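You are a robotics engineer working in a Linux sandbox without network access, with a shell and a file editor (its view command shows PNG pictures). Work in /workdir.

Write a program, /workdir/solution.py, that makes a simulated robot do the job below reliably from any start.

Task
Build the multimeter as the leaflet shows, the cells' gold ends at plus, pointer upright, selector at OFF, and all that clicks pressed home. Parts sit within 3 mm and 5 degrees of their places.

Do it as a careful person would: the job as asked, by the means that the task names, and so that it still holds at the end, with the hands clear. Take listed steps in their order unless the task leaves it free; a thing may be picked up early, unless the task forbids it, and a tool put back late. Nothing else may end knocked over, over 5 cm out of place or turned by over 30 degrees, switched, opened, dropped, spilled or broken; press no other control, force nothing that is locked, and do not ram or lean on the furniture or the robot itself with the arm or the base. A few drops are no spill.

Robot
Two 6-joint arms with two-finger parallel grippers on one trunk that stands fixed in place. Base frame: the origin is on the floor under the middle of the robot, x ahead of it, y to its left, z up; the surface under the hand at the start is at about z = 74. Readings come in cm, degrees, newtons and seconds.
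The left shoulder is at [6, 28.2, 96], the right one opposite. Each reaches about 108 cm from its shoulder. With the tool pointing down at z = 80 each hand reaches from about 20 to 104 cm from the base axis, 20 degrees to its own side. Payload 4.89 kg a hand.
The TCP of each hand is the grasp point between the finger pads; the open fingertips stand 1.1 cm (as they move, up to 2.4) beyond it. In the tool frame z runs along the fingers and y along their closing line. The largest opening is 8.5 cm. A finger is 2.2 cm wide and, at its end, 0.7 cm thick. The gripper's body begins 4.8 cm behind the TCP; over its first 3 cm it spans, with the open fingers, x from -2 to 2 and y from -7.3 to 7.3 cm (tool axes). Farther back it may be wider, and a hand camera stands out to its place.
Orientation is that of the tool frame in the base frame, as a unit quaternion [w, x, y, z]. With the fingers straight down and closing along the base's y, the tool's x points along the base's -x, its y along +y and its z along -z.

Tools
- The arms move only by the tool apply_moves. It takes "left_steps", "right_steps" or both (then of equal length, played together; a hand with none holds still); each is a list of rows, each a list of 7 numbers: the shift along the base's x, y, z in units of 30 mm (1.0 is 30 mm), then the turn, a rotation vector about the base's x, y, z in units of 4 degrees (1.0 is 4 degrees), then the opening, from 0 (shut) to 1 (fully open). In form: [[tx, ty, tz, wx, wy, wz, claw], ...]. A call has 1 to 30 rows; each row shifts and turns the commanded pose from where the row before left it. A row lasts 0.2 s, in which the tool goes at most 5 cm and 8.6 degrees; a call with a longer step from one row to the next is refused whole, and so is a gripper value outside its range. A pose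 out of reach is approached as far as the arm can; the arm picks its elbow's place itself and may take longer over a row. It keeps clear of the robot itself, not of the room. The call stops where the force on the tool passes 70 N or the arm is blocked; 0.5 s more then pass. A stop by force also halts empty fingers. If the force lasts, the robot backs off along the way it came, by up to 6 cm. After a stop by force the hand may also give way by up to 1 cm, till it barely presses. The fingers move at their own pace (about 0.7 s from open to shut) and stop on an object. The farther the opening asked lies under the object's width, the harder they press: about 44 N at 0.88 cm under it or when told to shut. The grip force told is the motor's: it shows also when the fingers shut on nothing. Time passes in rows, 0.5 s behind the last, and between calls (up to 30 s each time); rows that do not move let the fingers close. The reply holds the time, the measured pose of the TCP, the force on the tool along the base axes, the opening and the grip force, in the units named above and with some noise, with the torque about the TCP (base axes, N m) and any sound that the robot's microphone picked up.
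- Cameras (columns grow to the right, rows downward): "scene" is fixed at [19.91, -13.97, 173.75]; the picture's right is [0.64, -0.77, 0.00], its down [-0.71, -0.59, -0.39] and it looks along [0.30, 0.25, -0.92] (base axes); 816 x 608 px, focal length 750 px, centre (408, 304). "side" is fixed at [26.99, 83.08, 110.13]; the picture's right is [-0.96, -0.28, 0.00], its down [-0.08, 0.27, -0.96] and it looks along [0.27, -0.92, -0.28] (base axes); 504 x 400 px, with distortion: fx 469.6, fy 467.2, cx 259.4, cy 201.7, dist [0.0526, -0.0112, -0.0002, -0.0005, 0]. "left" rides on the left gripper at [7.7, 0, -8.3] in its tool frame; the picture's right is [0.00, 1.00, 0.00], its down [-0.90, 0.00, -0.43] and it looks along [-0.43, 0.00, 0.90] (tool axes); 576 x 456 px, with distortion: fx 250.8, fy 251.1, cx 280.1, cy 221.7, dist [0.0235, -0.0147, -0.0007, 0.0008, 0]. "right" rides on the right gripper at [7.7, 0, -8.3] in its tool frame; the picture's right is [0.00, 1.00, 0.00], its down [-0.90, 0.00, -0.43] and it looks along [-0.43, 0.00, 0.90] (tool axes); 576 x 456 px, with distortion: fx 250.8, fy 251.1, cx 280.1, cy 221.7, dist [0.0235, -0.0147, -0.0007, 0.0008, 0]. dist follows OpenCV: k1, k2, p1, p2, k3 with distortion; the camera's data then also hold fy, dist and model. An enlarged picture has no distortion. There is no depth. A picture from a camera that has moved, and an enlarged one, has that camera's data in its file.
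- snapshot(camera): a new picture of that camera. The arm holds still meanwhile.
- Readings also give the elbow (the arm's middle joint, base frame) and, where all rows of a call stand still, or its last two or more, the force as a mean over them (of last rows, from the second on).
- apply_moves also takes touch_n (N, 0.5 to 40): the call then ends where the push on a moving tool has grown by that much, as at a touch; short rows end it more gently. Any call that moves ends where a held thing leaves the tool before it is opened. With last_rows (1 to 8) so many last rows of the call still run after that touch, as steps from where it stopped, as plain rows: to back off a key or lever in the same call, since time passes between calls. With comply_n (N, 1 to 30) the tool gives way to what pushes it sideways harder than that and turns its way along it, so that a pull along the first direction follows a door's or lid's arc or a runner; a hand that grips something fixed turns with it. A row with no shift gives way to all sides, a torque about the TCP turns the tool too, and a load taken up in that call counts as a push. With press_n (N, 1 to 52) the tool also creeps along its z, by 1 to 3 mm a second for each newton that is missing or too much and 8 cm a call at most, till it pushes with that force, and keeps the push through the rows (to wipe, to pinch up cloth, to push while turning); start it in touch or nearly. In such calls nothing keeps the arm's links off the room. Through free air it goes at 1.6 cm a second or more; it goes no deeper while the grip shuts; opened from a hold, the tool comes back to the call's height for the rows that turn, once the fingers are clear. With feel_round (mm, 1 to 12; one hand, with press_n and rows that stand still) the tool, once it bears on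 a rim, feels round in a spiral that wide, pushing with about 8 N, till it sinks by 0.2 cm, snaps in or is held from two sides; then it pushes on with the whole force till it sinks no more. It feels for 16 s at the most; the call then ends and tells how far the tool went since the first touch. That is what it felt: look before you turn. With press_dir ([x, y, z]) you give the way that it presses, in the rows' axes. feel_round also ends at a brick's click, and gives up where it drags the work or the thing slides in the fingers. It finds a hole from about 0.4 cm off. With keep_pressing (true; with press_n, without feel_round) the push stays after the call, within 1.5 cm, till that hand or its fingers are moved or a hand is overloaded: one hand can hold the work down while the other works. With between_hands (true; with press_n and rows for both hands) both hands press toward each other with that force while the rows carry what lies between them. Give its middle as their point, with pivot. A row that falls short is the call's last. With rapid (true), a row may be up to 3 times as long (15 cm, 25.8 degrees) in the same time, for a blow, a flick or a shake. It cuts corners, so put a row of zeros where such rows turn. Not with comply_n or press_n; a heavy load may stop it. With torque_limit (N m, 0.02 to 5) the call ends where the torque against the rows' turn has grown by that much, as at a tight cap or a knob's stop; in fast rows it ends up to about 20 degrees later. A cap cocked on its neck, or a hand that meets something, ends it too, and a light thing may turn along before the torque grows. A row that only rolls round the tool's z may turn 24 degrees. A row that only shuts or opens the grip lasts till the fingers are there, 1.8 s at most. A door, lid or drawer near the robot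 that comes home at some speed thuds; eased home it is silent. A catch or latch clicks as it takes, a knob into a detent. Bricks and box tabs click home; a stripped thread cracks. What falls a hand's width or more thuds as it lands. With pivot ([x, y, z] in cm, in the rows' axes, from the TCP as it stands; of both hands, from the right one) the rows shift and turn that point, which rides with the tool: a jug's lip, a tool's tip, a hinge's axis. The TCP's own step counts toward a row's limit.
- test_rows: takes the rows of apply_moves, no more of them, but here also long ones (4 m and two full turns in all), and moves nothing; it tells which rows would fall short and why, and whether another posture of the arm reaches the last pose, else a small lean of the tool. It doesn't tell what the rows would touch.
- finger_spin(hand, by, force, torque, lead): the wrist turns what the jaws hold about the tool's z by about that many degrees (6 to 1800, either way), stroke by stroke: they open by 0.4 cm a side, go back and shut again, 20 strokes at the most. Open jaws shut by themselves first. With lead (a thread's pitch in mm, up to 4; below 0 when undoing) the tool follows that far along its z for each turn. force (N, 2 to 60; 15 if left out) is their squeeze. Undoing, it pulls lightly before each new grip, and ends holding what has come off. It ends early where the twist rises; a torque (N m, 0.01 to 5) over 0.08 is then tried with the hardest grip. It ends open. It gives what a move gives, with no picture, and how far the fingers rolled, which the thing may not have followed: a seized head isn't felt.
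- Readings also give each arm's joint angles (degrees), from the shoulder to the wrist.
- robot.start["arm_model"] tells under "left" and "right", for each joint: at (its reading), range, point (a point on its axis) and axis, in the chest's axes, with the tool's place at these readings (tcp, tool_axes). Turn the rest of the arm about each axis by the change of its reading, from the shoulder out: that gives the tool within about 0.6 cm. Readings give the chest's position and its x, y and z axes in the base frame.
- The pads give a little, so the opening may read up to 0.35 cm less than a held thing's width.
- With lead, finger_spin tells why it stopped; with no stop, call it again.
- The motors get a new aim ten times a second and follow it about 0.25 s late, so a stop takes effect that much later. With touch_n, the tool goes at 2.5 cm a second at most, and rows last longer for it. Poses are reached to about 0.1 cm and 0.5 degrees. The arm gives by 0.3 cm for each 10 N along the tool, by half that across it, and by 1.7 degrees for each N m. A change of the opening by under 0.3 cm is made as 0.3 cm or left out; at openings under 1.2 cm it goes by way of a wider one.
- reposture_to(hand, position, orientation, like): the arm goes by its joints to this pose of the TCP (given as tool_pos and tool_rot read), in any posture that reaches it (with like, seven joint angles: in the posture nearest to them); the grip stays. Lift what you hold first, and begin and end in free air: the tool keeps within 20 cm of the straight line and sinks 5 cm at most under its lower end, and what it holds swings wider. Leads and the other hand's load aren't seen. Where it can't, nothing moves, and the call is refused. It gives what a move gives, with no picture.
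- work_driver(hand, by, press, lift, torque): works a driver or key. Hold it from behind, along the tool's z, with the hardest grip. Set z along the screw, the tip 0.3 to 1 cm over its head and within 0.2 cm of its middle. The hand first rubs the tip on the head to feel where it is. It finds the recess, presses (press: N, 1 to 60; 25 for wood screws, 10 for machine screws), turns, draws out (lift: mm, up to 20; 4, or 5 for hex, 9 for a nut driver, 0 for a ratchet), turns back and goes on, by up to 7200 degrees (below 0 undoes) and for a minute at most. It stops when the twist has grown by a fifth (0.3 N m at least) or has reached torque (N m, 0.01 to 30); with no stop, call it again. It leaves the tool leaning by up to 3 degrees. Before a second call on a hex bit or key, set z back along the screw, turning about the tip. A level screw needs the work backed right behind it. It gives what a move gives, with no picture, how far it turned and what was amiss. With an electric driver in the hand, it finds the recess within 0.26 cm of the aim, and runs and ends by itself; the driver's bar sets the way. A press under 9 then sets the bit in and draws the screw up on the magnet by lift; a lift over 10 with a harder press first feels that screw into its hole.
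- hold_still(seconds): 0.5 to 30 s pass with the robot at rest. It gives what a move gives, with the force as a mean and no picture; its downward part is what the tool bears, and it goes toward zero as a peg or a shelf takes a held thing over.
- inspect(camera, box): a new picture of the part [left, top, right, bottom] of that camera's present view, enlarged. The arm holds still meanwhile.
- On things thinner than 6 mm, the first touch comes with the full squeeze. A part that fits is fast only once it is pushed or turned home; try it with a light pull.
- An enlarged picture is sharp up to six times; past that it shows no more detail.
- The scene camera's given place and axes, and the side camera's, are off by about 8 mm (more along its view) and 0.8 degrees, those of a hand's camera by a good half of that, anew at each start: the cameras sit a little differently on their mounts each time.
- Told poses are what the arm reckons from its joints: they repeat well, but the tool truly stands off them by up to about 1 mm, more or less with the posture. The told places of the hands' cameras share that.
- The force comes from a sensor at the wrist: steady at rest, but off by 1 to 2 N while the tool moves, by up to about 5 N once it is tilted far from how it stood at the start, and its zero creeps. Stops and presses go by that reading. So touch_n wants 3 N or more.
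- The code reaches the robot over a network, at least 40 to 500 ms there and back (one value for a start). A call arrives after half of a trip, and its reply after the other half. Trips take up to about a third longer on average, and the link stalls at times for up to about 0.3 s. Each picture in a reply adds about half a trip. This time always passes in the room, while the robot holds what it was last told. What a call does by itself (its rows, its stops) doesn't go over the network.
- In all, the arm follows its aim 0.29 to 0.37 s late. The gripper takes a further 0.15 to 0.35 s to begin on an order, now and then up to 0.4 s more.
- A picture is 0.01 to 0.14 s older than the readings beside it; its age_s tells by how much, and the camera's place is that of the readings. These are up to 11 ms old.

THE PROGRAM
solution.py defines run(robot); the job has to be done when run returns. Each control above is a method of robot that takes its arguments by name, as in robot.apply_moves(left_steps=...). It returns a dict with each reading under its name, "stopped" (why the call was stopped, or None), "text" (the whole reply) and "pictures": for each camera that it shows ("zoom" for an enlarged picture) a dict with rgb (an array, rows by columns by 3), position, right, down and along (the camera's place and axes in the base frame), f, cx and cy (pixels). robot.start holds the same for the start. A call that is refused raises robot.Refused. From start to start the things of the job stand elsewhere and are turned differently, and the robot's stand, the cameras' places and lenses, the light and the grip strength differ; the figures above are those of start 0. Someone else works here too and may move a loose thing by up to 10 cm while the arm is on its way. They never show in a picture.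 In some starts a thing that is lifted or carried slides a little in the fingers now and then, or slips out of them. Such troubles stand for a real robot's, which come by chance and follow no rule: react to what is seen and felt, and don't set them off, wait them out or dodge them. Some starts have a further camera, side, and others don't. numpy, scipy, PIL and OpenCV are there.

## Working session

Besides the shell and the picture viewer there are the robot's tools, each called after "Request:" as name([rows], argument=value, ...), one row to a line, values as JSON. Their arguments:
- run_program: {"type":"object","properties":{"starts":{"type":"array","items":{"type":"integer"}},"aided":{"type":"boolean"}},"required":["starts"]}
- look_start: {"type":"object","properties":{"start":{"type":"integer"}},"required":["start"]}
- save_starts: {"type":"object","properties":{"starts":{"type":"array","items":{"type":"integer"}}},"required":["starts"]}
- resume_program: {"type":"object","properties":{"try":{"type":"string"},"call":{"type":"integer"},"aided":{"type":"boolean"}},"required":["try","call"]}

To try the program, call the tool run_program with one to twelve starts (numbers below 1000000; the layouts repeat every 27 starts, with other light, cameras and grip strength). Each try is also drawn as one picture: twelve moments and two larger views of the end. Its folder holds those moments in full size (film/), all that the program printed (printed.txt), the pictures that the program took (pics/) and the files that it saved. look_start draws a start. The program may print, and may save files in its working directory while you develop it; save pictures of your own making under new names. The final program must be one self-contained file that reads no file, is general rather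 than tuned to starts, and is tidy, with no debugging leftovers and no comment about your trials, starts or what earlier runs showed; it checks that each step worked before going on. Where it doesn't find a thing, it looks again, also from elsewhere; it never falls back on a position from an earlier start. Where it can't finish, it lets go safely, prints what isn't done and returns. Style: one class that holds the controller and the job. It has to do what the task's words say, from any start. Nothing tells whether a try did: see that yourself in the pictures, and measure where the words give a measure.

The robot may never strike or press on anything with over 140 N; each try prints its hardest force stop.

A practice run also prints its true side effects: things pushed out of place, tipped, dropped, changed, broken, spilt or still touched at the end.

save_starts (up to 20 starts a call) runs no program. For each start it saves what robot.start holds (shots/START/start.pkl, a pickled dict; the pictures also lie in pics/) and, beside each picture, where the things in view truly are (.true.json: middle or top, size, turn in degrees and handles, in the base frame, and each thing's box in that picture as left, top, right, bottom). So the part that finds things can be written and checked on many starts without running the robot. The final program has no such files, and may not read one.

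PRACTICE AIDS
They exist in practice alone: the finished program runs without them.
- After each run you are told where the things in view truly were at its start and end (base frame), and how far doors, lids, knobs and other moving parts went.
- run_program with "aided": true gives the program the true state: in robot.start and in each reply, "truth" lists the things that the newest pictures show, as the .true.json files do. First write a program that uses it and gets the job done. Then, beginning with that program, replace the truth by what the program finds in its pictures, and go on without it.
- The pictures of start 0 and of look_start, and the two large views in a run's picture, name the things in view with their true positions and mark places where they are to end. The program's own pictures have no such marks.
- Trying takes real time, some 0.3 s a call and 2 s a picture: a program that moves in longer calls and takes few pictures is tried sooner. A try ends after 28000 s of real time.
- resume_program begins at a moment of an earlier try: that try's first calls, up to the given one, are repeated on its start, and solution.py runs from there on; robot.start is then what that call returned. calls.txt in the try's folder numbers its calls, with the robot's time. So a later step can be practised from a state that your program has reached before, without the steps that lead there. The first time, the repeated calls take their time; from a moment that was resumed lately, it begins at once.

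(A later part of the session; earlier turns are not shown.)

```bash
cd /workdir; cat src/f_job.py | sed -n 1,400p
```

```text
# ---------------------------------------------------------------- the job

def seat(place, entry, engaged, top, straddle=0.0, closing=Y, axes=np.eye(3), clicks=True):
    """A part's place in the case. It first meets the meter at the height entry over that, and has
    found its way in below the height engaged. It is pressed at top, the fingers apart by straddle."""
    return Record(pose=frame(place, axes), entry=entry, engaged=engaged, top=np.add(place, top),
                  straddle=straddle, closing=closing, clicks=clicks)


ALONG_X = turn(Y, 90)
# The leaflet's steps, in order.
SEATS = dict(
    first_cell=seat((-2.68, -6.85, 1.42), 1.3, 0.6, (0, 0, 0.72), axes=ALONG_X),
    second_cell=seat((2.72, -6.85, 1.42), 1.3, 0.6, (0, 0, 0.72), axes=ALONG_X),
    movement=seat((0, 4.6, 0.4), 0.55, 0.4, (0, 0, 1.6), 1.3, X),
    battery=seat((0, -4.5, 0.4), 0.65, 0.45, (0, 0, 2.6), clicks=False),
    board=seat((0, 0, 1.2), 0.75, 0.52, (-0.3, 0, 0.31), 1.3),
    trimmer=seat((2.7, 0, 1.5), 0.4, 0.28, (0, 0, 2.98)),
    buzzer=seat((-3.1, -1.0, 1.5), 0.4, 0.28, (0, 0, 1.4)),
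    fuse=seat((-3.45, 1.2, 2.2), 0.4, 0.5, (0, 0, 0.28), axes=ALONG_X),
    rotor=seat((-0.3, 0, 1.5), 3.0, 2.5, (0, 0, 1.2), 1.3, clicks=False),
    scale=seat((0, 5.6, 2.2), 0.9, 0.45, (0, 0.7, 0.25), clicks=False),
    pointer=seat((0, 4.2, 2.45), 0.65, 0.45, (0, 0, 0.9)),
    panel=seat((0, 0, 0.4), 4.1, 0.4, (0, 0, 3.2), 2.0),
    window=seat((0, 5.6, 0.4), 3.3, 0.4, (0, 0, 4.35)),
    cover=seat((0, -5.6, 0.4), 3.3, 0.4, (0, 0, 4.3)),
    red_jack=seat((4.6, 1.3, 2.9), 0.7, 0.5, (0, 0, 1.9)),
    black_jack=seat((4.6, -1.3, 2.9), 0.7, 0.5, (0, 0, 1.9)),
    wheel=seat((2.7, 0, 3.6), 0.9, 0.6, (0, 0, 1.4)),
    selector=seat((-0.3, 0, 3.6), 0.9, 0.6, (0, 0, 2.12)))
SIDES = ('left', 'right')
TABLE_HEIGHT = 74
# A fit with more merit than this is worth believing.
LIKELY = 0.45


def other(side):
    return SIDES[side == 'left']


def rows_along(start, poses, opening, pace, twist=8):
    """Rows that lead through the poses, each of so many cm and degrees at the most."""
    rows = []
    for pose in poses:
        shift, spin = pose[:3, 3] - start[:3, 3], rotation_vector(pose[:3, :3] @ start[:3, :3].T)
        count = int(np.ceil(max(np.linalg.norm(shift) / pace, np.linalg.norm(spin) / twist, 0.1)))
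        rows += [np.r_[shift / 3 / count, spin / 4 / count, opening].tolist()] * count
        start = pose
    return rows


def camera_pose(picture):
    axes = np.array([picture[key] for key in ('right', 'down', 'along')]).T
    return frame(picture['position'], Rotation.from_matrix(axes).as_matrix())


def over(point, height, yaw=0):
    """The pose of a downward tool whose camera stands this high over the point."""
    axes = turn(Z, yaw) @ DOWN
    return frame(point + height * Z - axes @ CAMERA, axes)


def upright(pose, height):
    return frame((*pose[:2, 3], height), swing(pose[:3, 2], Z) @ pose[:3, :3])


def nearest_equivalent(kind, goal, pose):
    """Of the poses that are as good as the goal, the one closest to the given pose."""
    goals = goal @ symmetries(kind)
    goal = goals[np.argmax(np.sum(goals[:, :3, :3] * pose[:3, :3], (1, 2)))]
    if FOLDS.get(kind, 1) > 4:
        return shifted(turned(pose, swing(pose[:3, 2], goal[:3, 2]), pose[:3, 3]), (goal - pose)[:3, 3])
    return goal


def drawn_back(tool, width, kind, pose):
    """The tool moved up, with the pads sliding past the part, till the fingertips are clear of it."""
    way = Z - tool[2, 1] * tool[:3, 1]
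    rise = carry(pose, SHAPES[kind].skin)[:, 2].max() + 1.7 - carry(tool, tip_reach(width) * Z)[2]
    return shifted(tool, rise / way[2] * way)


class MeterBuilder:
    """Finds the kit's parts with the hand cameras and fits them one by one. While one hand sets a
    part in, the other one looks on from the side. A step that goes wrong raises a RuntimeError."""

    def __init__(self, robot):
        self.robot, self.readings = robot, robot.start
        self.hands = {}
        for side in SIDES:
            picture = robot.start['pictures'][side]
            self.hands[side] = Record(
                chain=arm_chain(robot.start, side), camera=inverse(self.tool(side)) @ camera_pose(picture),
                mount=np.eye(4), focal=picture['f'], centre=np.array([picture['cx'], picture['cy']]),
                size=np.array(picture['rgb'].shape[1::-1]), tint=None, opening=1.0, load=None, tried=[])
        self.bench = self.leaflet = self.brink = None
        self.models, self.parts, self.seated = dict(SHAPES), {}, {}
        self.clicked, self.presses, self.trouble = False, 0, None

    # ------------------------------------------------------------ readings and what is known of the room

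    def tool(self, side):
        return tool_pose(self.readings, side)

    def width(self, side):
        return float(np.clip(self.readings[side + '_width'], 0, FULL_WIDTH))

    def gripping(self, side):
        return self.readings[side + '_finger_force'] > 6

    def held_pose(self, side):
        return self.tool(side) @ inverse(self.hands[side].load.hold)

    def arm(self, side):
        chain = self.hands[side].chain
        return posture(chain, np.array(self.readings[side + '_joint angles'])[chain.real])

    def gripper(self, side):
        return placed(stack(gripper_solids(self.width(side))), self.tool(side))

    def arm_solids(self, side):
        return whole_arm(Record(points=self.arm(side).points, tool=self.tool(side)), self.width(side))

    def solids(self, *without):
        return joined([room_solids(self.bench, self.leaflet, self.brink)] + [
            placed(self.models[kind].solids, pose) for kind, pose in self.parts.items() if kind not in without])

    def middle(self, kind):
        return carry(self.parts[kind], self.models[kind].middle)

    def side_of(self, point):
        return SIDES[int(carry(inverse(self.bench), point)[0] > 0)]

    def seat_of(self, kind):
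        return self.parts['case'] @ SEATS[kind].pose

    def misfit(self, kind, pose):
        """How far a part with this pose is from sitting in its place."""
        goal = nearest_equivalent(kind, self.seat_of(kind), pose)
        shift, spin = (pose - goal)[:3, 3], rotation_vector(pose[:3, :3] @ goal[:3, :3].T)
        return Record(aside=np.linalg.norm(shift[:2]), height=shift[2], lean=np.linalg.norm(spin[:2]), yaw=abs(spin[2]))

    # ------------------------------------------------------------ moving

    def play(self, rows, **options):
        """Plays rows for one or both hands. Tells why the robot stopped early, if it did."""
        length = max(len(some) for some in rows.values())
        steps = {side + '_steps': some + [[0.0] * 6 + some[-1][6:]] * (length - len(some)) for side, some in rows.items()}
        for first in range(0, length, 30):
            self.readings = self.robot.apply_moves(**{key: some[first:first + 30] for key, some in steps.items()}, **options)
            for sound in re.findall('snap|click|pop', ' '.join(re.findall('heard.*', self.readings['text']))):
                self.clicked = sound != 'pop'
            if any(self.hands[side].load and not self.gripping(side) for side in rows):
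                raise RuntimeError('the part left the fingers')
            if 'out of reach' in self.readings['text']:
                raise RuntimeError('a pose was out of reach')
            if self.readings['stopped']:
                return self.readings['stopped']
        return None

    def follow(self, paths, pace=4.5):
        stop = self.play({side: rows_along(self.tool(side), poses, self.hands[side].opening, pace)
                          for side, poses in paths.items()})
        if stop:
            raise RuntimeError(stop)

    def rise(self, side, height):
        self.follow({side: [shifted(self.tool(side), height * Z)]}, 0.6)

    def back_off(self, side, goal):
        """Draws an empty hand away from a part. That can pass for a lost hold, which stops the first call."""
        if self.play({side: rows_along(self.tool(side), [goal], self.hands[side].opening, 0.6)}):
            self.follow({side: [goal]}, 0.6)

    def stay(self, side, rows=1, **options):
        return self.play({side: [[0] * 6 + [self.hands[side].opening]] * rows}, **options)

    def set_width(self, side, width):
        self.hands[side].opening = float(np.clip(width / FULL_WIDTH, 0, 1))
        if self.stay(side) and self.stay(side):
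            raise RuntimeError('the hand presses on something')

    def push(self, side, force, **options):
        self.stay(side, 5, press_n=force, press_dir=[0, 0, -1], **options)

    def ease(self, side):
        """Takes back what the arm has given way under a push."""
        for _ in range(2):
            force = self.readings[side + '_contact_force'][2]
            if force > 5:
                self.play({side: rows_along(np.eye(4), [frame(0.028 * force * Z)], self.hands[side].opening, 0.5)})

    def lower(self, side, goal, gentle=0.0):
        """Goes straight down to the goal, the last stretch slowly, and tells how far short it stopped.
        Only a second stop at the same place shows for sure that something is in the way."""
        opening, short = self.hands[side].opening, np.inf
        while True:
            back = (self.tool(side) - goal)[:3, 3]
            brink = shifted(goal, unit(back) * min(gentle, np.linalg.norm(back)))
            rows = rows_along(self.tool(side), [brink], opening, 0.5) + rows_along(brink, [goal], opening, 0.1)
            if not self.play({side: rows}, touch_n=5):
                return 0.0
            before, short = short, (self.tool(side) - goal)[2, 3]
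            if before - short < 0.08:
                return short

    def route(self, side, goal):
        """The lowest free way to the goal: up, across and down."""
        hand, start, here = self.hands[side], self.tool(side), self.arm(side)
        there = posture_for(hand.chain, goal)
        if there is None:
            return None
        count = 2 + int(max(np.linalg.norm((goal - start)[:2, 3]) / 3, np.abs(there.angles - here.angles).max() / 15))
        shares = np.linspace(0, 1, count)
        headings = [posture(hand.chain, here.angles + share * (there.angles - here.angles)).tool[:3, :3] for share in shares]
        headings[0], headings[-1] = start[:3, :3], goal[:3, :3]
        partner = self.arm_solids(other(side))
        solids = joined([self.solids(hand.load and hand.load.kind), partner])
        solids, width = chosen(solids, ~solids.flat), (self.width(side) + hand.opening * FULL_WIDTH) / 2
        cargo = carry(inverse(hand.load.hold), SHAPES[hand.load.kind].skin[::3]) if hand.load else np.zeros((1, 3))

        def free(poses, solids):
            arm = here
            for pose in poses:
                arm = posture_for(hand.chain, pose, arm.angles)
                if not arm or clearance(arm, width, 0, solids, 0.9) < 0 or gaps(solids, carry(pose, cargo)).min() < 0.9:
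                    return False
            return True

        for rise in (0, 1, 2, 3.5, 5.5, 8, 12, 17, 23):
            height = max(start[2, 3], goal[2, 3]) + rise
            across = [frame((*(start + share * (goal - start))[:2, 3], height), axes) for share, axes in zip(shares, headings)]
            legs = [[shifted(end, lift * Z) for lift in np.arange(4, height - end[2, 3], 4)] for end in (start, goal)]
            if free(across, solids) and all(free(leg, partner) for leg in legs):
                return across[:1] + across + across[-1:] + [goal]
        return None

    def in_reach(self, side, path):
        rows = rows_along(self.tool(side), path[::-1 - len(path) // 30][::-1], self.hands[side].opening, 400, 181)
        return 'short' not in self.robot.test_rows(**{side + '_steps': rows})['text']

    def travel(self, side, goals):
        """Moves a hand to the first of the goals to which there is a free way, and tells which that is."""
        for goal in goals:
            path = self.route(side, goal)
            if path and self.in_reach(side, path):
                self.follow({side: path}, 2.0 if self.hands[side].load else 4.5)
                return goal
            self.hands[side].tried += [goal] * 6
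        raise RuntimeError(f'no free way for the {side} hand')

    def parking_places(self, side):
        return [frame(carry(self.bench, (x * PAIR[side == 'right'], -5, z)), DOWN) for x, z in ((39, 30), (33, 38))]

    def park(self, side):
        places = self.parking_places(side)
        if all(np.linalg.norm((self.tool(side) - place)[:3, 3]) > 2 for place in places):
            self.travel(side, places)

    # ------------------------------------------------------------ looking

    def picture(self, side, corners):
        hand = self.hands[side]
        shot = self.robot.inspect(camera=side, box=[int(round(v)) for v in corners])['pictures']['zoom']
        view = Record(side=side, pose=camera_pose(shot) @ hand.mount, focal=shot['f'], centre=np.array([shot['cx'], shot['cy']]),
                      image=cv2.GaussianBlur(shot['rgb'].astype('f4'), (0, 0), 0.8),
                      hand=joined([self.gripper(side), self.arm_solids(other(side))]))
        if hand.tint is not None:
            view.white = mat_colour(view, hand.tint)
        return view

    def look(self, side, point, half):
        """An enlarged picture that shows about so far on each side of the point."""
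        hand = self.hands[side]
        whole = Record(pose=self.tool(side) @ hand.camera @ hand.mount, focal=hand.focal, centre=hand.centre)
        depth = (point - whole.pose[:3, 3]) @ whole.pose[:3, 2]
        extent = hand.size / 2 * np.clip(half * hand.focal / depth / (hand.size[1] / 2), 1 / 6, 0.99)
        middle = np.clip(pixels(whole, point), extent, hand.size - extent)
        return self.picture(side, [*(middle - extent), *(middle + extent)])

    def look_twice(self, kind, half):
        """Pictures of a part's place from straight above and from the side where most of it shows."""
        point, skin = self.middle(kind), carry(self.parts[kind], self.models[kind].skin[::5])
        side, screens = self.side_of(point), nearby(self.solids(kind), point, half + 6)
        self.park(other(side))
        self.hands[side].opening = 1.0

        def hidden(shift):
            eye = point + shift + 20 * Z
            end_on = abs(shift @ self.parts[kind][:3, 2]) > 7.5
            return round(8 * np.mean(depths(screens, eye, skin + 0.2 * Z - eye).min(0) < 1)), not end_on

        outward = PAIR[side == 'left'] * Y
        self.travel(side, [over(point + shift, 20) for shift in sorted((12 * outward, -12 * outward, -11 * X), key=hidden)])
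        aslant = self.look(side, point, half)
        self.travel(side, [over(point, height, yaw) for height in (20, 25) for yaw in (0, 50, -50)])
        return [self.look(side, point, half), aslant]

    def survey(self, height=33, yaw=75):
        """Pictures of the whole bench from above, half of them with the hands turned round."""
        views = []
        for x, y, way in ((-28, -13, -1), (-9, -13, -1), (-9, 5, 1), (-28, 5, 1)):
            paths = {}
            for side, beside in zip(SIDES, (0, 37)):
                goal = over(carry(self.bench, (x + beside, y, 0)), height, way * yaw)
                turning = np.trace(goal[:3, :3] @ self.tool(side)[:3, :3].T) < 1
                paths[side] = [frame((goal + self.tool(side))[:3, 3] / 2, DOWN)] * bool(turning) + [goal]
            self.follow(paths)
            views += [self.picture(side, (148, 0, 412, 208)) for side in SIDES]
        return views

    # ------------------------------------------------------------ getting to know the bench

    def remount(self, side, offset, views):
        """Corrects a camera's mount, also in the views that were taken with it."""
        self.hands[side].mount = self.hands[side].mount @ offset
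        for view in views:
            if view.side == side:
                view.pose = view.pose @ offset

    def calibrate(self):
        """Finds how each camera sits, from the finger pads, and then the mat and the leaflet."""
        self.follow({side: [shifted(self.tool(side), (116 - self.tool(side)[2, 3]) * Z), frame((44, y, 118), DOWN)]
                     for side, y in zip(SIDES, (22, -22))})
        pad_views = {side: [] for side in SIDES}
        for opening, corners in ((0.3, (205, 225, 355, 343)), (1.0, (140, 215, 420, 390))):
            self.play({side: [[0] * 6 + [opening]] for side in SIDES})
            for side in SIDES:
                view = self.picture(side, corners)
                view.marks = [body(shape(pad_solids(self.width(side)), 0.1), self.tool(side))]
                pad_views[side].append(view)
        for side in SIDES:
            self.remount(side, mount_from_pads(pad_views[side]), pad_views[side])
        views = [self.picture(side, (60, 0, 500, 340)) for side in SIDES]
        self.bench = find_mat(views)
        self.leaflet = find_border(views, self.bench, (14, 24), lambda logs: logs.min(-1))
        for view in views:
            self.hands[view.side].tint = mat_tint([view], self.bench)
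        return pad_views['left'] + pad_views['right']

    def identify(self, views, groups):
        """Finds those parts of these groups whose places aren't known."""
        for kinds in groups:
            models = {kind: self.models[kind] for kind in kinds if kind not in [*self.parts, *self.seated]}
            for kind, fit in tell_apart(models, views, self.bench, self.solids()).items() if models else ():
                self.parts[kind] = fit.pose
                if kind == 'case' and not self.seated:
                    self.parts[kind] = max((fit.pose, fit.pose @ frame(axes=turn(Z, 180))), key=lambda pose: lettering(pose, views))

    def feel_mat(self, side, clutter):
        """The height of the mat, felt with the fingertips at a bare spot."""
        spot = free_spot(self.bench, joined([self.solids(), clutter]), carry(self.bench, (20 * PAIR[side == 'right'], -5, 0)))
        self.hands[side].opening = 0.15
        self.travel(side, [frame(spot + 5 * Z, DOWN)])
        self.lower(side, frame(spot + (tip_reach(self.width(side)) - 0.8) * Z, DOWN), 1.6)
        height = self.tool(side)[2, 3] - tip_reach(self.width(side))
        self.park(side)
        return height

    def tune(self, views):
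        """Refines the cameras' mounts together with the bench and the large parts."""
        bodies = [body(self.models[kind], pose, ((0.5, 0.5, 0.1), (0.3, 0.3, 3))) for kind, pose in self.parts.items()]
        bodies.append(body(SHAPES['bench'], self.bench, ((0.5, 0.5, 0.002), (0.01, 0.01, 1))))
        rigs = {side: rig([view for view in views if view.side == side], (0.3, 0.6)) for side in SIDES}
        adjust(bodies, list(rigs.values()), (0.8, 0.6, 0.5, 0.4, 0.3, 0.2) + FINE)
        self.bench = upright(bodies[-1].pose, self.bench[2, 3])
        self.parts = {kind: thing.pose for kind, thing in zip(self.parts, bodies)}
        for side in SIDES:
            self.remount(side, rigs[side].offset, views)

    def get_ready(self):
        pad_views = self.calibrate()
        views = self.survey()
        bench = body(SHAPES['bench'], self.bench, ((1, 1, 0.05), (0.05, 0.05, 2)))
        adjust([bench], [rig(views)], (0.8, 0.5, 0.3, 0.2))
        self.bench = bench.pose
        self.brink = find_border(views, self.bench, (-26, -20), lambda logs: logs[..., 1] - logs[..., 0])
        self.identify(views, LOOKALIKES[:4])
        clutter = unexplained(views, self.bench, self.solids())
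        self.park('right')
        heights = [self.feel_mat(side, clutter) for side in SIDES]
        self.bench = upright(self.bench, np.mean(heights) if np.ptp(heights) < 0.2 else min(heights))
        if 'case' in self.parts:
            self.parts['case'] = upright(self.parts['case'], self.bench[2, 3])
        self.tune(views + pad_views)
        self.identify(views, LOOKALIKES)

    # ------------------------------------------------------------ finding a part

    def take_stock(self, height, yaw):
        """Surveys the bench anew, and seeks all that is no longer where it was. Gives the pictures."""
        for side in SIDES:
            self.hands[side].opening = 1.0
            self.park(side)
        views = self.survey(height, yaw)
        for kind, pose in list(self.parts.items()):
            fit = rate(self.models[kind], pose, views, self.solids(kind))
            if fit.merit < 0.55:
```

```bash
cd /workdir; cat src/f_job.py | sed -n 400,770p
```

```text
            if fit.merit < 0.55:
                del self.parts[kind]
            elif np.linalg.norm(middle_of(fit) - self.middle(kind)) > 0.2:
                self.parts[kind] = fit.pose
        self.identify(views, LOOKALIKES)
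        return views

    def look_closely(self, kind, slack):
        """Seeks a part within so far of its supposed place, and gives the best fit. If what lies there
        is plainly another part, it is noted as that."""
        model = self.models[kind]
        views = self.look_twice(kind, model.radius + 3 + slack)
        fit = examine(model, RESTS[kind], self.parts[kind], views, self.solids(kind), slack)
        for rival in next((kinds for kinds in CONFUSABLE if kind in kinds and fit.merit < 0.8), ()):
            if rival != kind and rival not in self.seated:
                better = examine(SHAPES[rival], RESTS[rival], fit.pose, views, self.solids(kind, rival), 0.5)
                if better.merit > max(fit.merit + 0.1, 0.6) and overlap(fit, better):
                    self.parts[rival] = better.pose
                    del self.parts[kind]
                    return better
        if fit.merit > LIKELY:
            self.parts[kind] = fit.pose
        return fit

    def refit_neighbours(self, kind, views):
        point, reach = self.middle(kind), self.models[kind].radius + 2.5
        for name, pose in self.parts.items():
            if name not in (kind, 'case') and len(nearby(placed(self.models[name].solids, pose), point, reach).half):
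                fit = body(self.models[name], pose, ((0.2, 0.2, 0.05), (0.1, 0.1, 2)))
                adjust([fit], [rig(views)], (0.2,) + FINE, nearby(self.solids(name), point, reach + 6))
                if fit.match > 0.5 and fit.count > 60:
                    self.parts[name] = fit.pose

    def confirm(self, kind, pose, needed):
        """Close pictures that show a part at or near this pose, with so good a match. If there are none,
        its place counts as unknown."""
        self.parts[kind] = pose
        for slack in (0.5, 4, 0.5):
            fit = self.look_closely(kind, slack)
            if kind not in self.parts or slack > 1 and fit.merit < LIKELY:
                break
            if slack < 1 and fit.merit > LIKELY and fit.match > needed:
                self.refit_neighbours(kind, fit.views)
                return fit.views
        self.parts.pop(kind, None)
        return None

    def locate(self, kind):
        """Makes sure of a part's pose, searching ever more widely for it. Gives close pictures of it."""
        former = [self.parts[kind]] if kind in self.parts else []

        def candidates():
            yield from ((pose, 0.7) for pose in former)
            for height, yaw, needed in ((33, 75, 0.6), (40, 105, 0.5)):
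                survey = self.take_stock(height, yaw)
                if kind in self.parts:
                    yield self.parts[kind], needed
                yield from ((pose, needed) for pose in former + leads(kind, survey, self.bench, self.solids(kind)))

        for pose, needed in candidates():
            views = 'case' in self.parts and self.confirm(kind, pose, needed)
            if views:
                return views
        raise RuntimeError('the part was not found')

    # ------------------------------------------------------------ taking a part and putting it down

    def worker(self, side, solids):
        """What a plan for this hand has to mind, the other arm in its parking place included."""
        hand, partner = self.hands[side], posture_for(self.hands[other(side)].chain, self.parking_places(other(side))[0])
        return Record(chain=hand.chain, tried=hand.tried,
                      solids=joined([solids, whole_arm(partner or self.arm(other(side)), FULL_WIDTH)]))

    def plan(self, kind):
        """A transfer that brings the part to its seat or, failing that, to where it lies more handily, or None."""
        model, pose, goal = SHAPES[kind], self.parts[kind], self.seat_of(kind)
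        solids = obstacles(self.solids(kind))
        workers = {side: self.worker(side, solids) for side in SIDES}
        up, pinned = goal[2, :3], kind.endswith('jack')
        tilt = min(angle_between(same[2, :3], up) for same in pose @ symmetries(kind))

        def seats(_):
            lifts = [lift for lift in (0, 0.15, 0.3) if lift < SEATS[kind].entry - 0.15]
            poses = np.array([shifted(same, lift * Z) for lift in lifts for same in goal @ symmetries(kind)])
            return poses, np.repeat(2 * np.array(lifts), len(poses) // len(lifts)), 2.0

        def rests(grasp):
            closing, stand = grasp.axes[:, 1], swing(up, Z)
            ways = [(stand @ turn(closing, a), 0.012 * abs(a)) for a in (0, -12, 12, -24, 24) if not pinned]
            ways += [(stand @ turn(closing, a), 1.5 if tilt > 110 or pinned else 3.0) for a in (-105, -90, 90, 105) if tilt > 55 or pinned]
            ways += [(swing(pose[2, :3], Z), 3.0)]
            poses = np.array([rests_at(model, spot, axes) for axes, _ in ways]).reshape(-1, 4, 4)
            awkward = 0.15 * (1 - poses[:, :3, :3] @ up @ unit(carry(self.bench, -12 * Y) - spot + X / 100))
            drop = (poses[:, 2, :3] @ skin_of(model.bulk, 0.3).T).min(1) + poses[:, 2, 3] - spot[2]
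            return poses, np.repeat([cost for _, cost in ways], len(poses) // len(ways)) + awkward + 2.5 * drop - 0.1, 1.0

        spot = free_spot(self.bench, solids, self.middle(kind))
        direct = (tilt < 55 or pinned) and plan_transfer(kind, pose, seats, solids, workers, 8)
        detour = plan_transfer(kind, pose, rests, solids, workers, direct.cost - 2.2 if direct else 8)
        return (detour or direct) and Record(**vars(detour or direct), final=not detour)

    def drag(self, kind):
        """Draws a part out of a place where it can't be gripped."""
        side = self.side_of(self.middle(kind))
        path = plan_drag(SHAPES[kind], self.parts[kind], self.worker(side, obstacles(self.solids(kind))))
        if path is None:
            raise RuntimeError('no grip was found')
        self.park(other(side))
        self.set_width(side, 0)
        self.travel(side, [drawn_back(path[0], 0, kind, self.parts[kind])])
        if self.lower(side, shifted(path[0], -0.3 * Z), 0.8) < 0.7:
            shift = (path[-1] - path[0])[:3, 3]
            self.play({side: rows_along(np.eye(4), [frame(shift)], 0, 0.25)}, press_n=5, press_dir=[0, 0, -1])
            self.parts[kind] = shifted(self.parts[kind], 0.7 * shift)
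        self.back_off(side, shifted(self.tool(side), 4 * Z))

    def pick(self, kind, plan, views):
        side, model, hand = plan.side, SHAPES[kind], self.hands[plan.side]
        screens = nearby(obstacles(self.solids(kind)), self.middle(kind), model.radius + 16)
        spare = next((spare for spare in (0.6, 0.45, 0.3)
                      if clearance(plan.take.arm, plan.width, spare, screens) > min(plan.take.gap, 0.25) - 0.05), SPARE)
        hand.tried += [plan.take.arm.tool, plan.put.arm.tool]
        self.park(other(side))
        hand.opening = (plan.width + 2 * spare) / FULL_WIDTH
        self.travel(side, [drawn_back(plan.take.part @ plan.hold, plan.width, kind, plan.take.part)])
        view = self.look(side, self.middle(kind), model.radius + 1.5)
        thing, still_there = (body(model, plan.take.part, ((0.2, 0.2, 0.1), (1, 1, 5))) for _ in range(2))
        adjust([still_there], [rig([view])], FINE, screens)
        if still_there.count > 25 and still_there.match < 0.3:
            raise RuntimeError('the part is not where it was')
        adjust([thing], [rig([view])] + [rig([earlier], (0.03, 0.1)) for earlier in views], FINE, screens)
        self.parts[kind], goal = thing.pose, thing.pose @ plan.hold
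        self.follow({side: [drawn_back(goal, plan.width, kind, thing.pose)]})
        if self.lower(side, shifted(goal, -0.08 * Z), 0.6) > 0.26:
            raise RuntimeError('something is in the way of the fingers')
        self.set_width(side, plan.width - 0.4)
        if not self.gripping(side) or abs(self.width(side) - plan.width + 0.05) > 0.3:
            raise RuntimeError('the fingers did not close on the part')
        missed = (inverse(goal) @ self.tool(side))[:3, 3] * (1, 0, 1)
        hand.load = Record(kind=kind, hold=plan.hold @ frame(missed), width=plan.width, origin=thing.pose)
        self.rise(side, 2.0)

    def release(self, side):
        """Opens the fingers a little and draws them up."""
        hand, load = self.hands[side], self.hands[side].load
        self.parts[load.kind], hand.load = self.held_pose(side), None
        self.set_width(side, load.width + 2 * SPARE)
        self.back_off(side, drawn_back(self.tool(side), load.width, load.kind, self.parts[load.kind]))

    def put_down(self, side, pose):
        goal = pose @ self.hands[side].load.hold
        self.travel(side, [shifted(goal, 2 * Z)])
        self.lower(side, shifted(goal, -0.1 * Z), 0.6)
        self.release(side)

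    # ------------------------------------------------------------ setting a part in

    def watch(self, side, kind, pose):
        """Brings the free hand to where its camera sees a part with this pose from another direction."""
        model, helper = SHAPES[kind], other(side)
        point, outward = carry(pose, model.middle), PAIR[helper == 'left']
        first = unit(carry(self.tool(side), CAMERA) - point)
        screens = joined([self.solids(kind), self.arm_solids(side)])
        screens = chosen(screens, ~screens.flat)

        def worth(way):
            eye = Record(pose=frame(point + 33 * way, swing(Z, -way)), focal=1, centre=np.full(2, 50), image=np.zeros((99, 99)))
            shown = len(outline(model, pose, eye, screens).points) / len(model.edges.core)
            return (shown + 0.02) * np.linalg.norm(np.cross(way, first))

        def stances():
            ways = [turn(Z, bearing * outward) @ turn(Y, -slope) @ X for bearing in range(20, 141, 15) for slope in (28, 40, 55)]
            for way, roll in itertools.product(sorted(ways, key=worth, reverse=True), (0, 60, -60, 110, -110)):
                sideways = unit(np.cross(Z, way))
                axes = np.array([np.cross(sideways, -way), sideways, -way]).T @ turn(Z, roll)
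                arm = posture_for(self.hands[helper].chain, frame(point + 33 * way - axes @ CAMERA, axes))
                if arm and clearance(arm, FULL_WIDTH, 0, screens, 2.5) > 1.5:
                    yield arm.tool

        self.hands[helper].opening = 1.0
        self.travel(helper, stances())

    def sight(self, side, kind, thing):
        """Fits a part and the meter to both hands' pictures, in the frame of the working hand's camera."""
        views = [self.look(hand, middle_of(thing), thing.model.radius + 2.5) for hand in (side, other(side))]
        meter = body(self.models['case'], upright(self.parts['case'], self.bench[2, 3]), ((0.3, 0.3, 0.05), (0.1, 0.1, 1)))
        meter, thing = fit_together(meter, thing, views)
        if meter.match < 0.45:
            del self.parts['case']
            raise RuntimeError('the case is not where it was')
        self.parts['case'] = meter.pose
        if thing.match < 0.25:
            raise RuntimeError('the part is not where it should be')
        return thing.pose, views

    def align(self, side, height):
        """Brings the held part right over its seat, at this height. The arm rounds off very short
        steps, so each correction comes with a hop."""
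        load = self.hands[side].load
        for _ in range(4):
            tool, model = self.tool(side), SHAPES[load.kind]
            pose = self.sight(side, load.kind, body(model, self.held_pose(side), ((0.2, 0.1, 0.2), (1.5, 6, 1.5)), tool[:3, :3]))[0]
            load.hold = inverse(pose) @ tool
            goal = nearest_equivalent(load.kind, self.seat_of(load.kind), pose)
            self.follow({side: [shifted(goal, (height + hop) * Z) @ load.hold for hop in (0.5, 0)]}, 1.0)
            if np.linalg.norm((carry(goal, model.skin) - carry(pose, model.skin))[:, :2], axis=1).max() < 0.1:
                break
        return goal

    def insert(self, kind, plan):
        """Sets the held part into its seat and lets go. Gives pictures of how it then sits."""
        side, load, place = plan.side, self.hands[plan.side].load, SEATS[kind]
        goal = nearest_equivalent(kind, self.seat_of(kind), plan.put.part)
        lift = (plan.put.part - goal)[2, 3]
        self.travel(side, [shifted(goal, (place.entry + 2.2) * Z) @ load.hold])
        if self.lower(side, shifted(goal, (place.entry + 0.6) * Z) @ load.hold):
            self.rise(side, 0.6)
        self.watch(side, kind, self.held_pose(side))
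        for attempt in range(4):
            goal = self.align(side, place.entry + 0.3)
            if self.lower(side, shifted(goal, (lift - 0.1) * Z) @ load.hold, min(place.entry + 0.3, 1.2)) > 0.3:
                self.push(side, 10, **(dict(feel_round=1 + attempt) if attempt else {}))
                self.ease(side)
            height = self.misfit(kind, self.held_pose(side)).height
            if height < max(place.engaged, lift + 0.1):
                break
            self.rise(side, place.entry + 0.5 - height)
        else:
            raise RuntimeError('the part does not go in')
        self.release(side)
        return self.check(side, kind)

    def check(self, side, kind):
        """Sees how the part under the hand sits now, and gives the pictures."""
        self.parts[kind], views = self.sight(side, kind, body(SHAPES[kind], self.parts[kind], (0.3, 5)))
        return views

    def engaged(self, kind):
        off = self.misfit(kind, self.parts[kind])
        indicates = kind in ('pointer', 'selector')
        return off.aside < 0.3 and off.height < SEATS[kind].engaged + 0.15 and off.lean < 15 and off.yaw < (3 if indicates else 10)

    def poise(self, kind, side):
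        """Brings the fingertips over the point where the part is pressed. Gives the pose in which they touch it."""
        place, case = SEATS[kind], self.parts['case']
        peak = max(carry(self.parts[name], self.models[name].skin)[:, 2].max() for name in (kind, 'case'))
        spot = carry(case, place.top)
        headings = [upright(case, 0)[:3, :3] @ swing(Y, place.closing) @ turn(Z, yaw) @ DOWN for yaw in (0, 180)]
        headings.sort(key=lambda axes: -np.sum(axes * self.tool(side)[:3, :3]))
        self.set_width(side, place.straddle)
        above = self.travel(side, [frame((*spot[:2], peak + 1.3 + tip_reach(place.straddle)), axes) for axes in headings])
        return shifted(above, (spot[2] - peak - 1.3) * Z)

    def attend(self, kind):
        """Brings one hand over a part in its seat and the other to watch. Tells which is over it."""
        side = self.side_of(self.middle(kind))
        self.park(other(side))
        self.poise(kind, side)
        self.watch(side, kind, self.parts[kind])
        return side

    def press_home(self, kind, side):
        """Presses on the part with the fingertips, ever harder till it has clicked, and looks at it."""
        touch, above = self.poise(kind, side), self.tool(side)
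        self.lower(side, shifted(touch, -0.4 * Z), 1.0)
        for force in (16, 25, 33, 40, 46, 52) if SEATS[kind].clicks else (10,):
            self.push(side, force)
            if self.clicked:
                break
        self.ease(side)
        if (self.tool(side) - touch)[2, 3] < 0.1:
            self.parts[kind] = nearest_equivalent(kind, self.seat_of(kind), self.parts[kind])
        self.back_off(side, above)
        self.set_width(side, 5)
        self.presses += 1
        self.check(side, kind)

    def home(self, kind):
        """Whether the part sits as it should. One that stays silent under the hardest press is pressed thrice."""
        low = self.engaged(kind) and self.misfit(kind, self.parts[kind]).height < (0.25 if self.presses else 0.1)
        return low and (not SEATS[kind].clicks or self.presses >= (1 if self.clicked else 3))

    # ------------------------------------------------------------ the steps

    def fit(self, kind):
        """Finds a part, turns it the right way up, sets it in and presses it home."""
        views, side = self.locate(kind), None
        for _ in range(6):
            if self.engaged(kind):
                break
            plan = self.plan(kind)
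            self.clicked, self.presses = False, 0
            if not plan:
                self.drag(kind)
            else:
                self.pick(kind, plan, views)
                if plan.final:
                    views, side = self.insert(kind, plan), plan.side
                    continue
                self.put_down(plan.side, plan.put.part)
            views, side = self.locate(kind), None
        if self.engaged(kind) and not self.home(kind):
            self.press_home(kind, side or self.attend(kind))
        if not self.home(kind):
            raise RuntimeError('the part does not go home')

    def take_over(self, kind):
        """From now on the part counts as a piece of the meter."""
        pose = inverse(self.parts['case']) @ self.parts.pop(kind)
        self.seated[kind] = SEATS[kind].pose if SEATS[kind].clicks else pose
        self.models['case'] = merged([(self.models['case'], np.eye(4)), (SHAPES[kind], self.seated[kind])])
        self.clicked, self.presses = False, 0
        for hand in self.hands.values():
            hand.tried = []

    def let_go(self, side):
        """After a mishap: puts back what the hand still holds, and lifts the hand clear."""
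        hand, load = self.hands[side], self.hands[side].load
        if load and self.gripping(side):
            self.rise(side, 3.5)
            self.park(other(side))
            self.put_down(side, load.origin)
        elif load:
            self.parts[load.kind] = resting(SHAPES[load.kind], self.held_pose(side), self.solids(load.kind))
            hand.load = None
        elif self.gripping(side):
            self.set_width(side, self.width(side) + 2 * SPARE)
        if self.tool(side)[2, 3] < TABLE_HEIGHT + 13:
            self.rise(side, 4.0)

    def clear_hands(self):
        for side in sorted(SIDES, key=lambda side: not self.hands[side].load):
            self.let_go(side)

    def succeeds(self, step, tries):
        """Tries a step, clearing the hands before each new try."""
        for attempt in range(tries):
            try:
                if attempt:
                    self.clear_hands()
                step()
                return True
            except (RuntimeError, self.robot.Refused) as trouble:
                self.trouble = trouble
        return False

    def withdraw(self):
        self.clear_hands()
        for side in SIDES:
            self.park(side)

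    def build(self):
        if self.succeeds(self.get_ready, 2):
            for kind in SEATS:
                if not self.succeeds(functools.partial(self.fit, kind), 10):
                    break
                self.take_over(kind)
        if len(self.seated) < len(SEATS):
            print(f'Not done, because {self.trouble}:', ', '.join(kind for kind in SEATS if kind not in self.seated))
        if self.bench is not None:
            self.succeeds(self.withdraw, 3)


def run(robot):
    MeterBuilder(robot).build()
```

```bash
cd /workdir; export OMP_NUM_THREADS=1; python3 t21.py 024_16:504; cat build.sh; cat sm.sh; cat f.sh; ls extra.py
```

```text
024_16:0504 pointer m0.67/0.71 t90  truth - chg 2.07/102 3s
1 mean t 3.3479866981506348
#!/bin/bash
# build.sh final | build.sh dev [LAST kind] [state.pkl]
cd /workdir; cat src/[a-f]_*.py > solution.py
if [ "$1" != final ]; then cat dev.py >> solution.py; echo "LAST='$2'" >> solution.py
 if [ -n "$3" ]; then python3 -c "import sys;print('RESUME=%r'%open('$3','rb').read())" >> solution.py; else echo "RESUME=None" >> solution.py; fi
 [ -f extra.py ] && cat extra.py >> solution.py
fi
python3 -m py_compile solution.py
#!/bin/bash
for d in runs/$1_*; do echo "== $d $(grep -c . $d/calls.txt) $(head -c 150 $d/printed.txt)"; grep -h "TROUBLE\|STOCK\|NOT THERE\|END\|pop\|thud\|Error\|leant" $d/log.txt | sed 's/; the commanded pose is now the measured one//; s/stopped in row [0-9]* //' | cut -c1-${2:-170} | uniq -f1 | head -${3:-14}; done
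f () 
{ 
    awk -v a=$2 -v b=$3 '{n=substr($1,2)+0} n>=a&&n<=b' runs/${R:-024}_start$1/log.txt | grep -v "^#[0-9]* *[lr] \[" | grep "${4:-close\|plan\|TROU\|STOCK\|truth\|push}" | cut -c1-${5:-150}
}
g () 
{ 
    awk -v a=$2 -v b=$3 '{n=substr($1,2)+0} n>=a&&n<=b' runs/${R:-024}_start$1/log.txt | grep -v "fit pick" | sed 's/stopped in row/row/; s/{.touch_n.: 5}/T/' | cut -c1-${4:-190}
}ls: cannot access 'extra.py': No such file or directory
```

View /workdir/v/a.png

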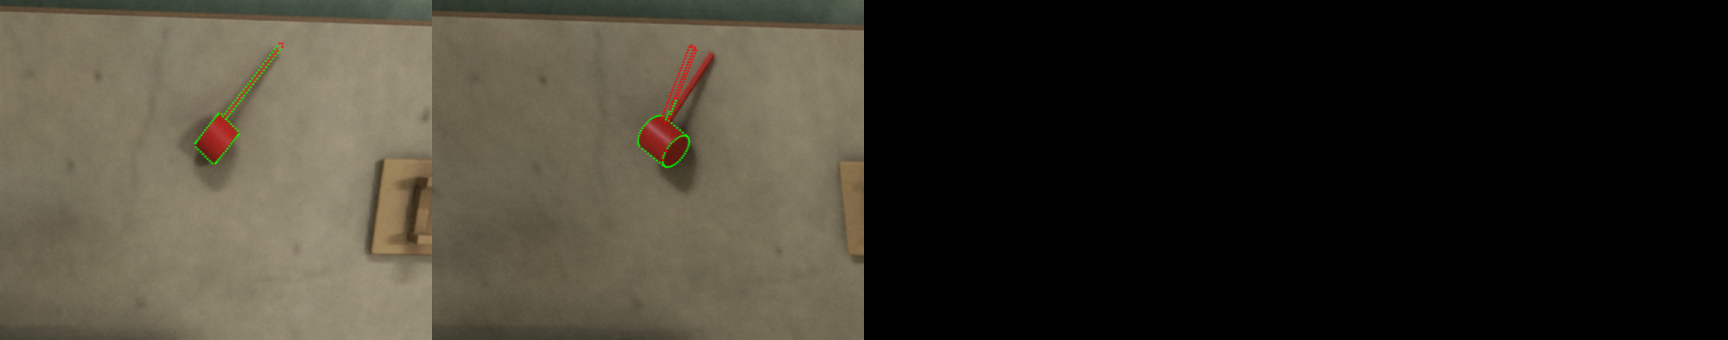

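```bash
cd /workdir; . ./f.sh; f 16 480 560 "close\|plan\|TROU\|STOCK\|truth\|=====\|gripped" 200; cat t21.py
```

```text
#486   close pointer moved [ 0.04 -0.03  0.  ] tilt 180 merit 0.90 match 0.91  
#486   plan R2.5 left lean 10/65 gap 0.21/0.32 w1.30 tip [-0.1   0.39  0.7 ]
#492   gripped, tip in part [-0.12  0.44  0.74]
#504   close pointer moved [-0.43 -0.3  -0.08] tilt 90 merit 0.60 match 0.57  
#510   close pointer moved [-1.41  1.21 -1.39] tilt 90 merit 0.96 match 0.97  
#516   close pointer moved [-0.01 -0.02 -0.05] tilt 90 merit 0.96 match 0.94  
#516   plan R1.7 left lean 60/18 gap 0.17/0.20 w1.30 tip [-0.37 -0.1   0.08]
#522   gripped, tip in part [-0.37 -0.1   0.1 ]
#534   close pointer moved [-0.21  0.28 -0.08] tilt 0 merit 0.99 match 0.98  
#534   plan S0.2 left lean 0/0 gap 0.36/0.24 w1.30 tip [0.   0.   0.16]
#540   gripped, tip in part [0.   0.01 0.03]
from st import *
def one(f):
    d,m,V=scene(f); k=d['kind']; t0=time.time(); known=m.solids(k)
    fit=examine(SHAPES[k],RESTS[k],d['old'],V,known,d['slack']); v=versus(k,fit.pose,d['truth']); old=d['parts'][k]
    ch=np.linalg.norm(middle_of(fit)-carry(old,fit.model.middle)); rot=min(turn_between(fit.pose@s,old) for s in symmetries(k))
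    return dict(f=f,k=k,merit=fit.merit,match=fit.match,flat=fit.flat,v=v,ch=ch,rot=rot,t=time.time()-t0,pose=fit.pose,had=not np.allclose(old,d['old']))
def line(r): return '%s %s m%.2f/%.2f t%.0f %s truth %s chg %.2f/%.0f%s %.0fs'%(r['f'].split('/')[1].replace('start','')+':'+r['f'].split('/')[2][:4],r['k'],r['merit'],r['match'],angle_between(r['pose'][:3,2],Z),'' if r['flat'] else 'L','%.2f/%.0f'%r['v'] if r['v'] else '-',r['ch'],r['rot'],'' if r['had'] else ' wasNOT',r['t'])
def files(args):
    fs=[]
    for a in args:
        r,n=a.split(':'); run,s=r.split('_') if '_' in r else ('022',r); fs+=sorted(glob.glob('runs/%s_start%s/%s_*close.pkl'%(run,s,'*' if n=='*' else '%04d'%int(n) if n.isdigit() else '*_'+n)))or sorted(glob.glob('runs/%s_start%s/*_%s_close.pkl'%(run,s,n)))
    return fs
if __name__=='__main__':
    import multiprocessing as mp
    fs=files(sys.argv[1:])
    for r in {f.split('/')[1] for f in fs}: brink_of(r)
    R=mp.Pool(2).map(one,fs,1); pickle.dump(R,open('v/t21.pkl','wb'))
    for r in R:
        if len(R)<30 or r['merit']<.6 or r['v'] and (r['v'][0]>.3 or r['v'][1]>8) or not r['v'] and (r['ch']>.2 or r['rot']>10): print(line(r))
    print(len(R),'mean t',np.mean([r['t'] for r in R]))
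    if len(R)<=10:
        grid([draw(v,[(SHAPES[r['k']],r['pose'])]) for r in R for v in scene(r['f'])[2]],4,size=(432,340))
```

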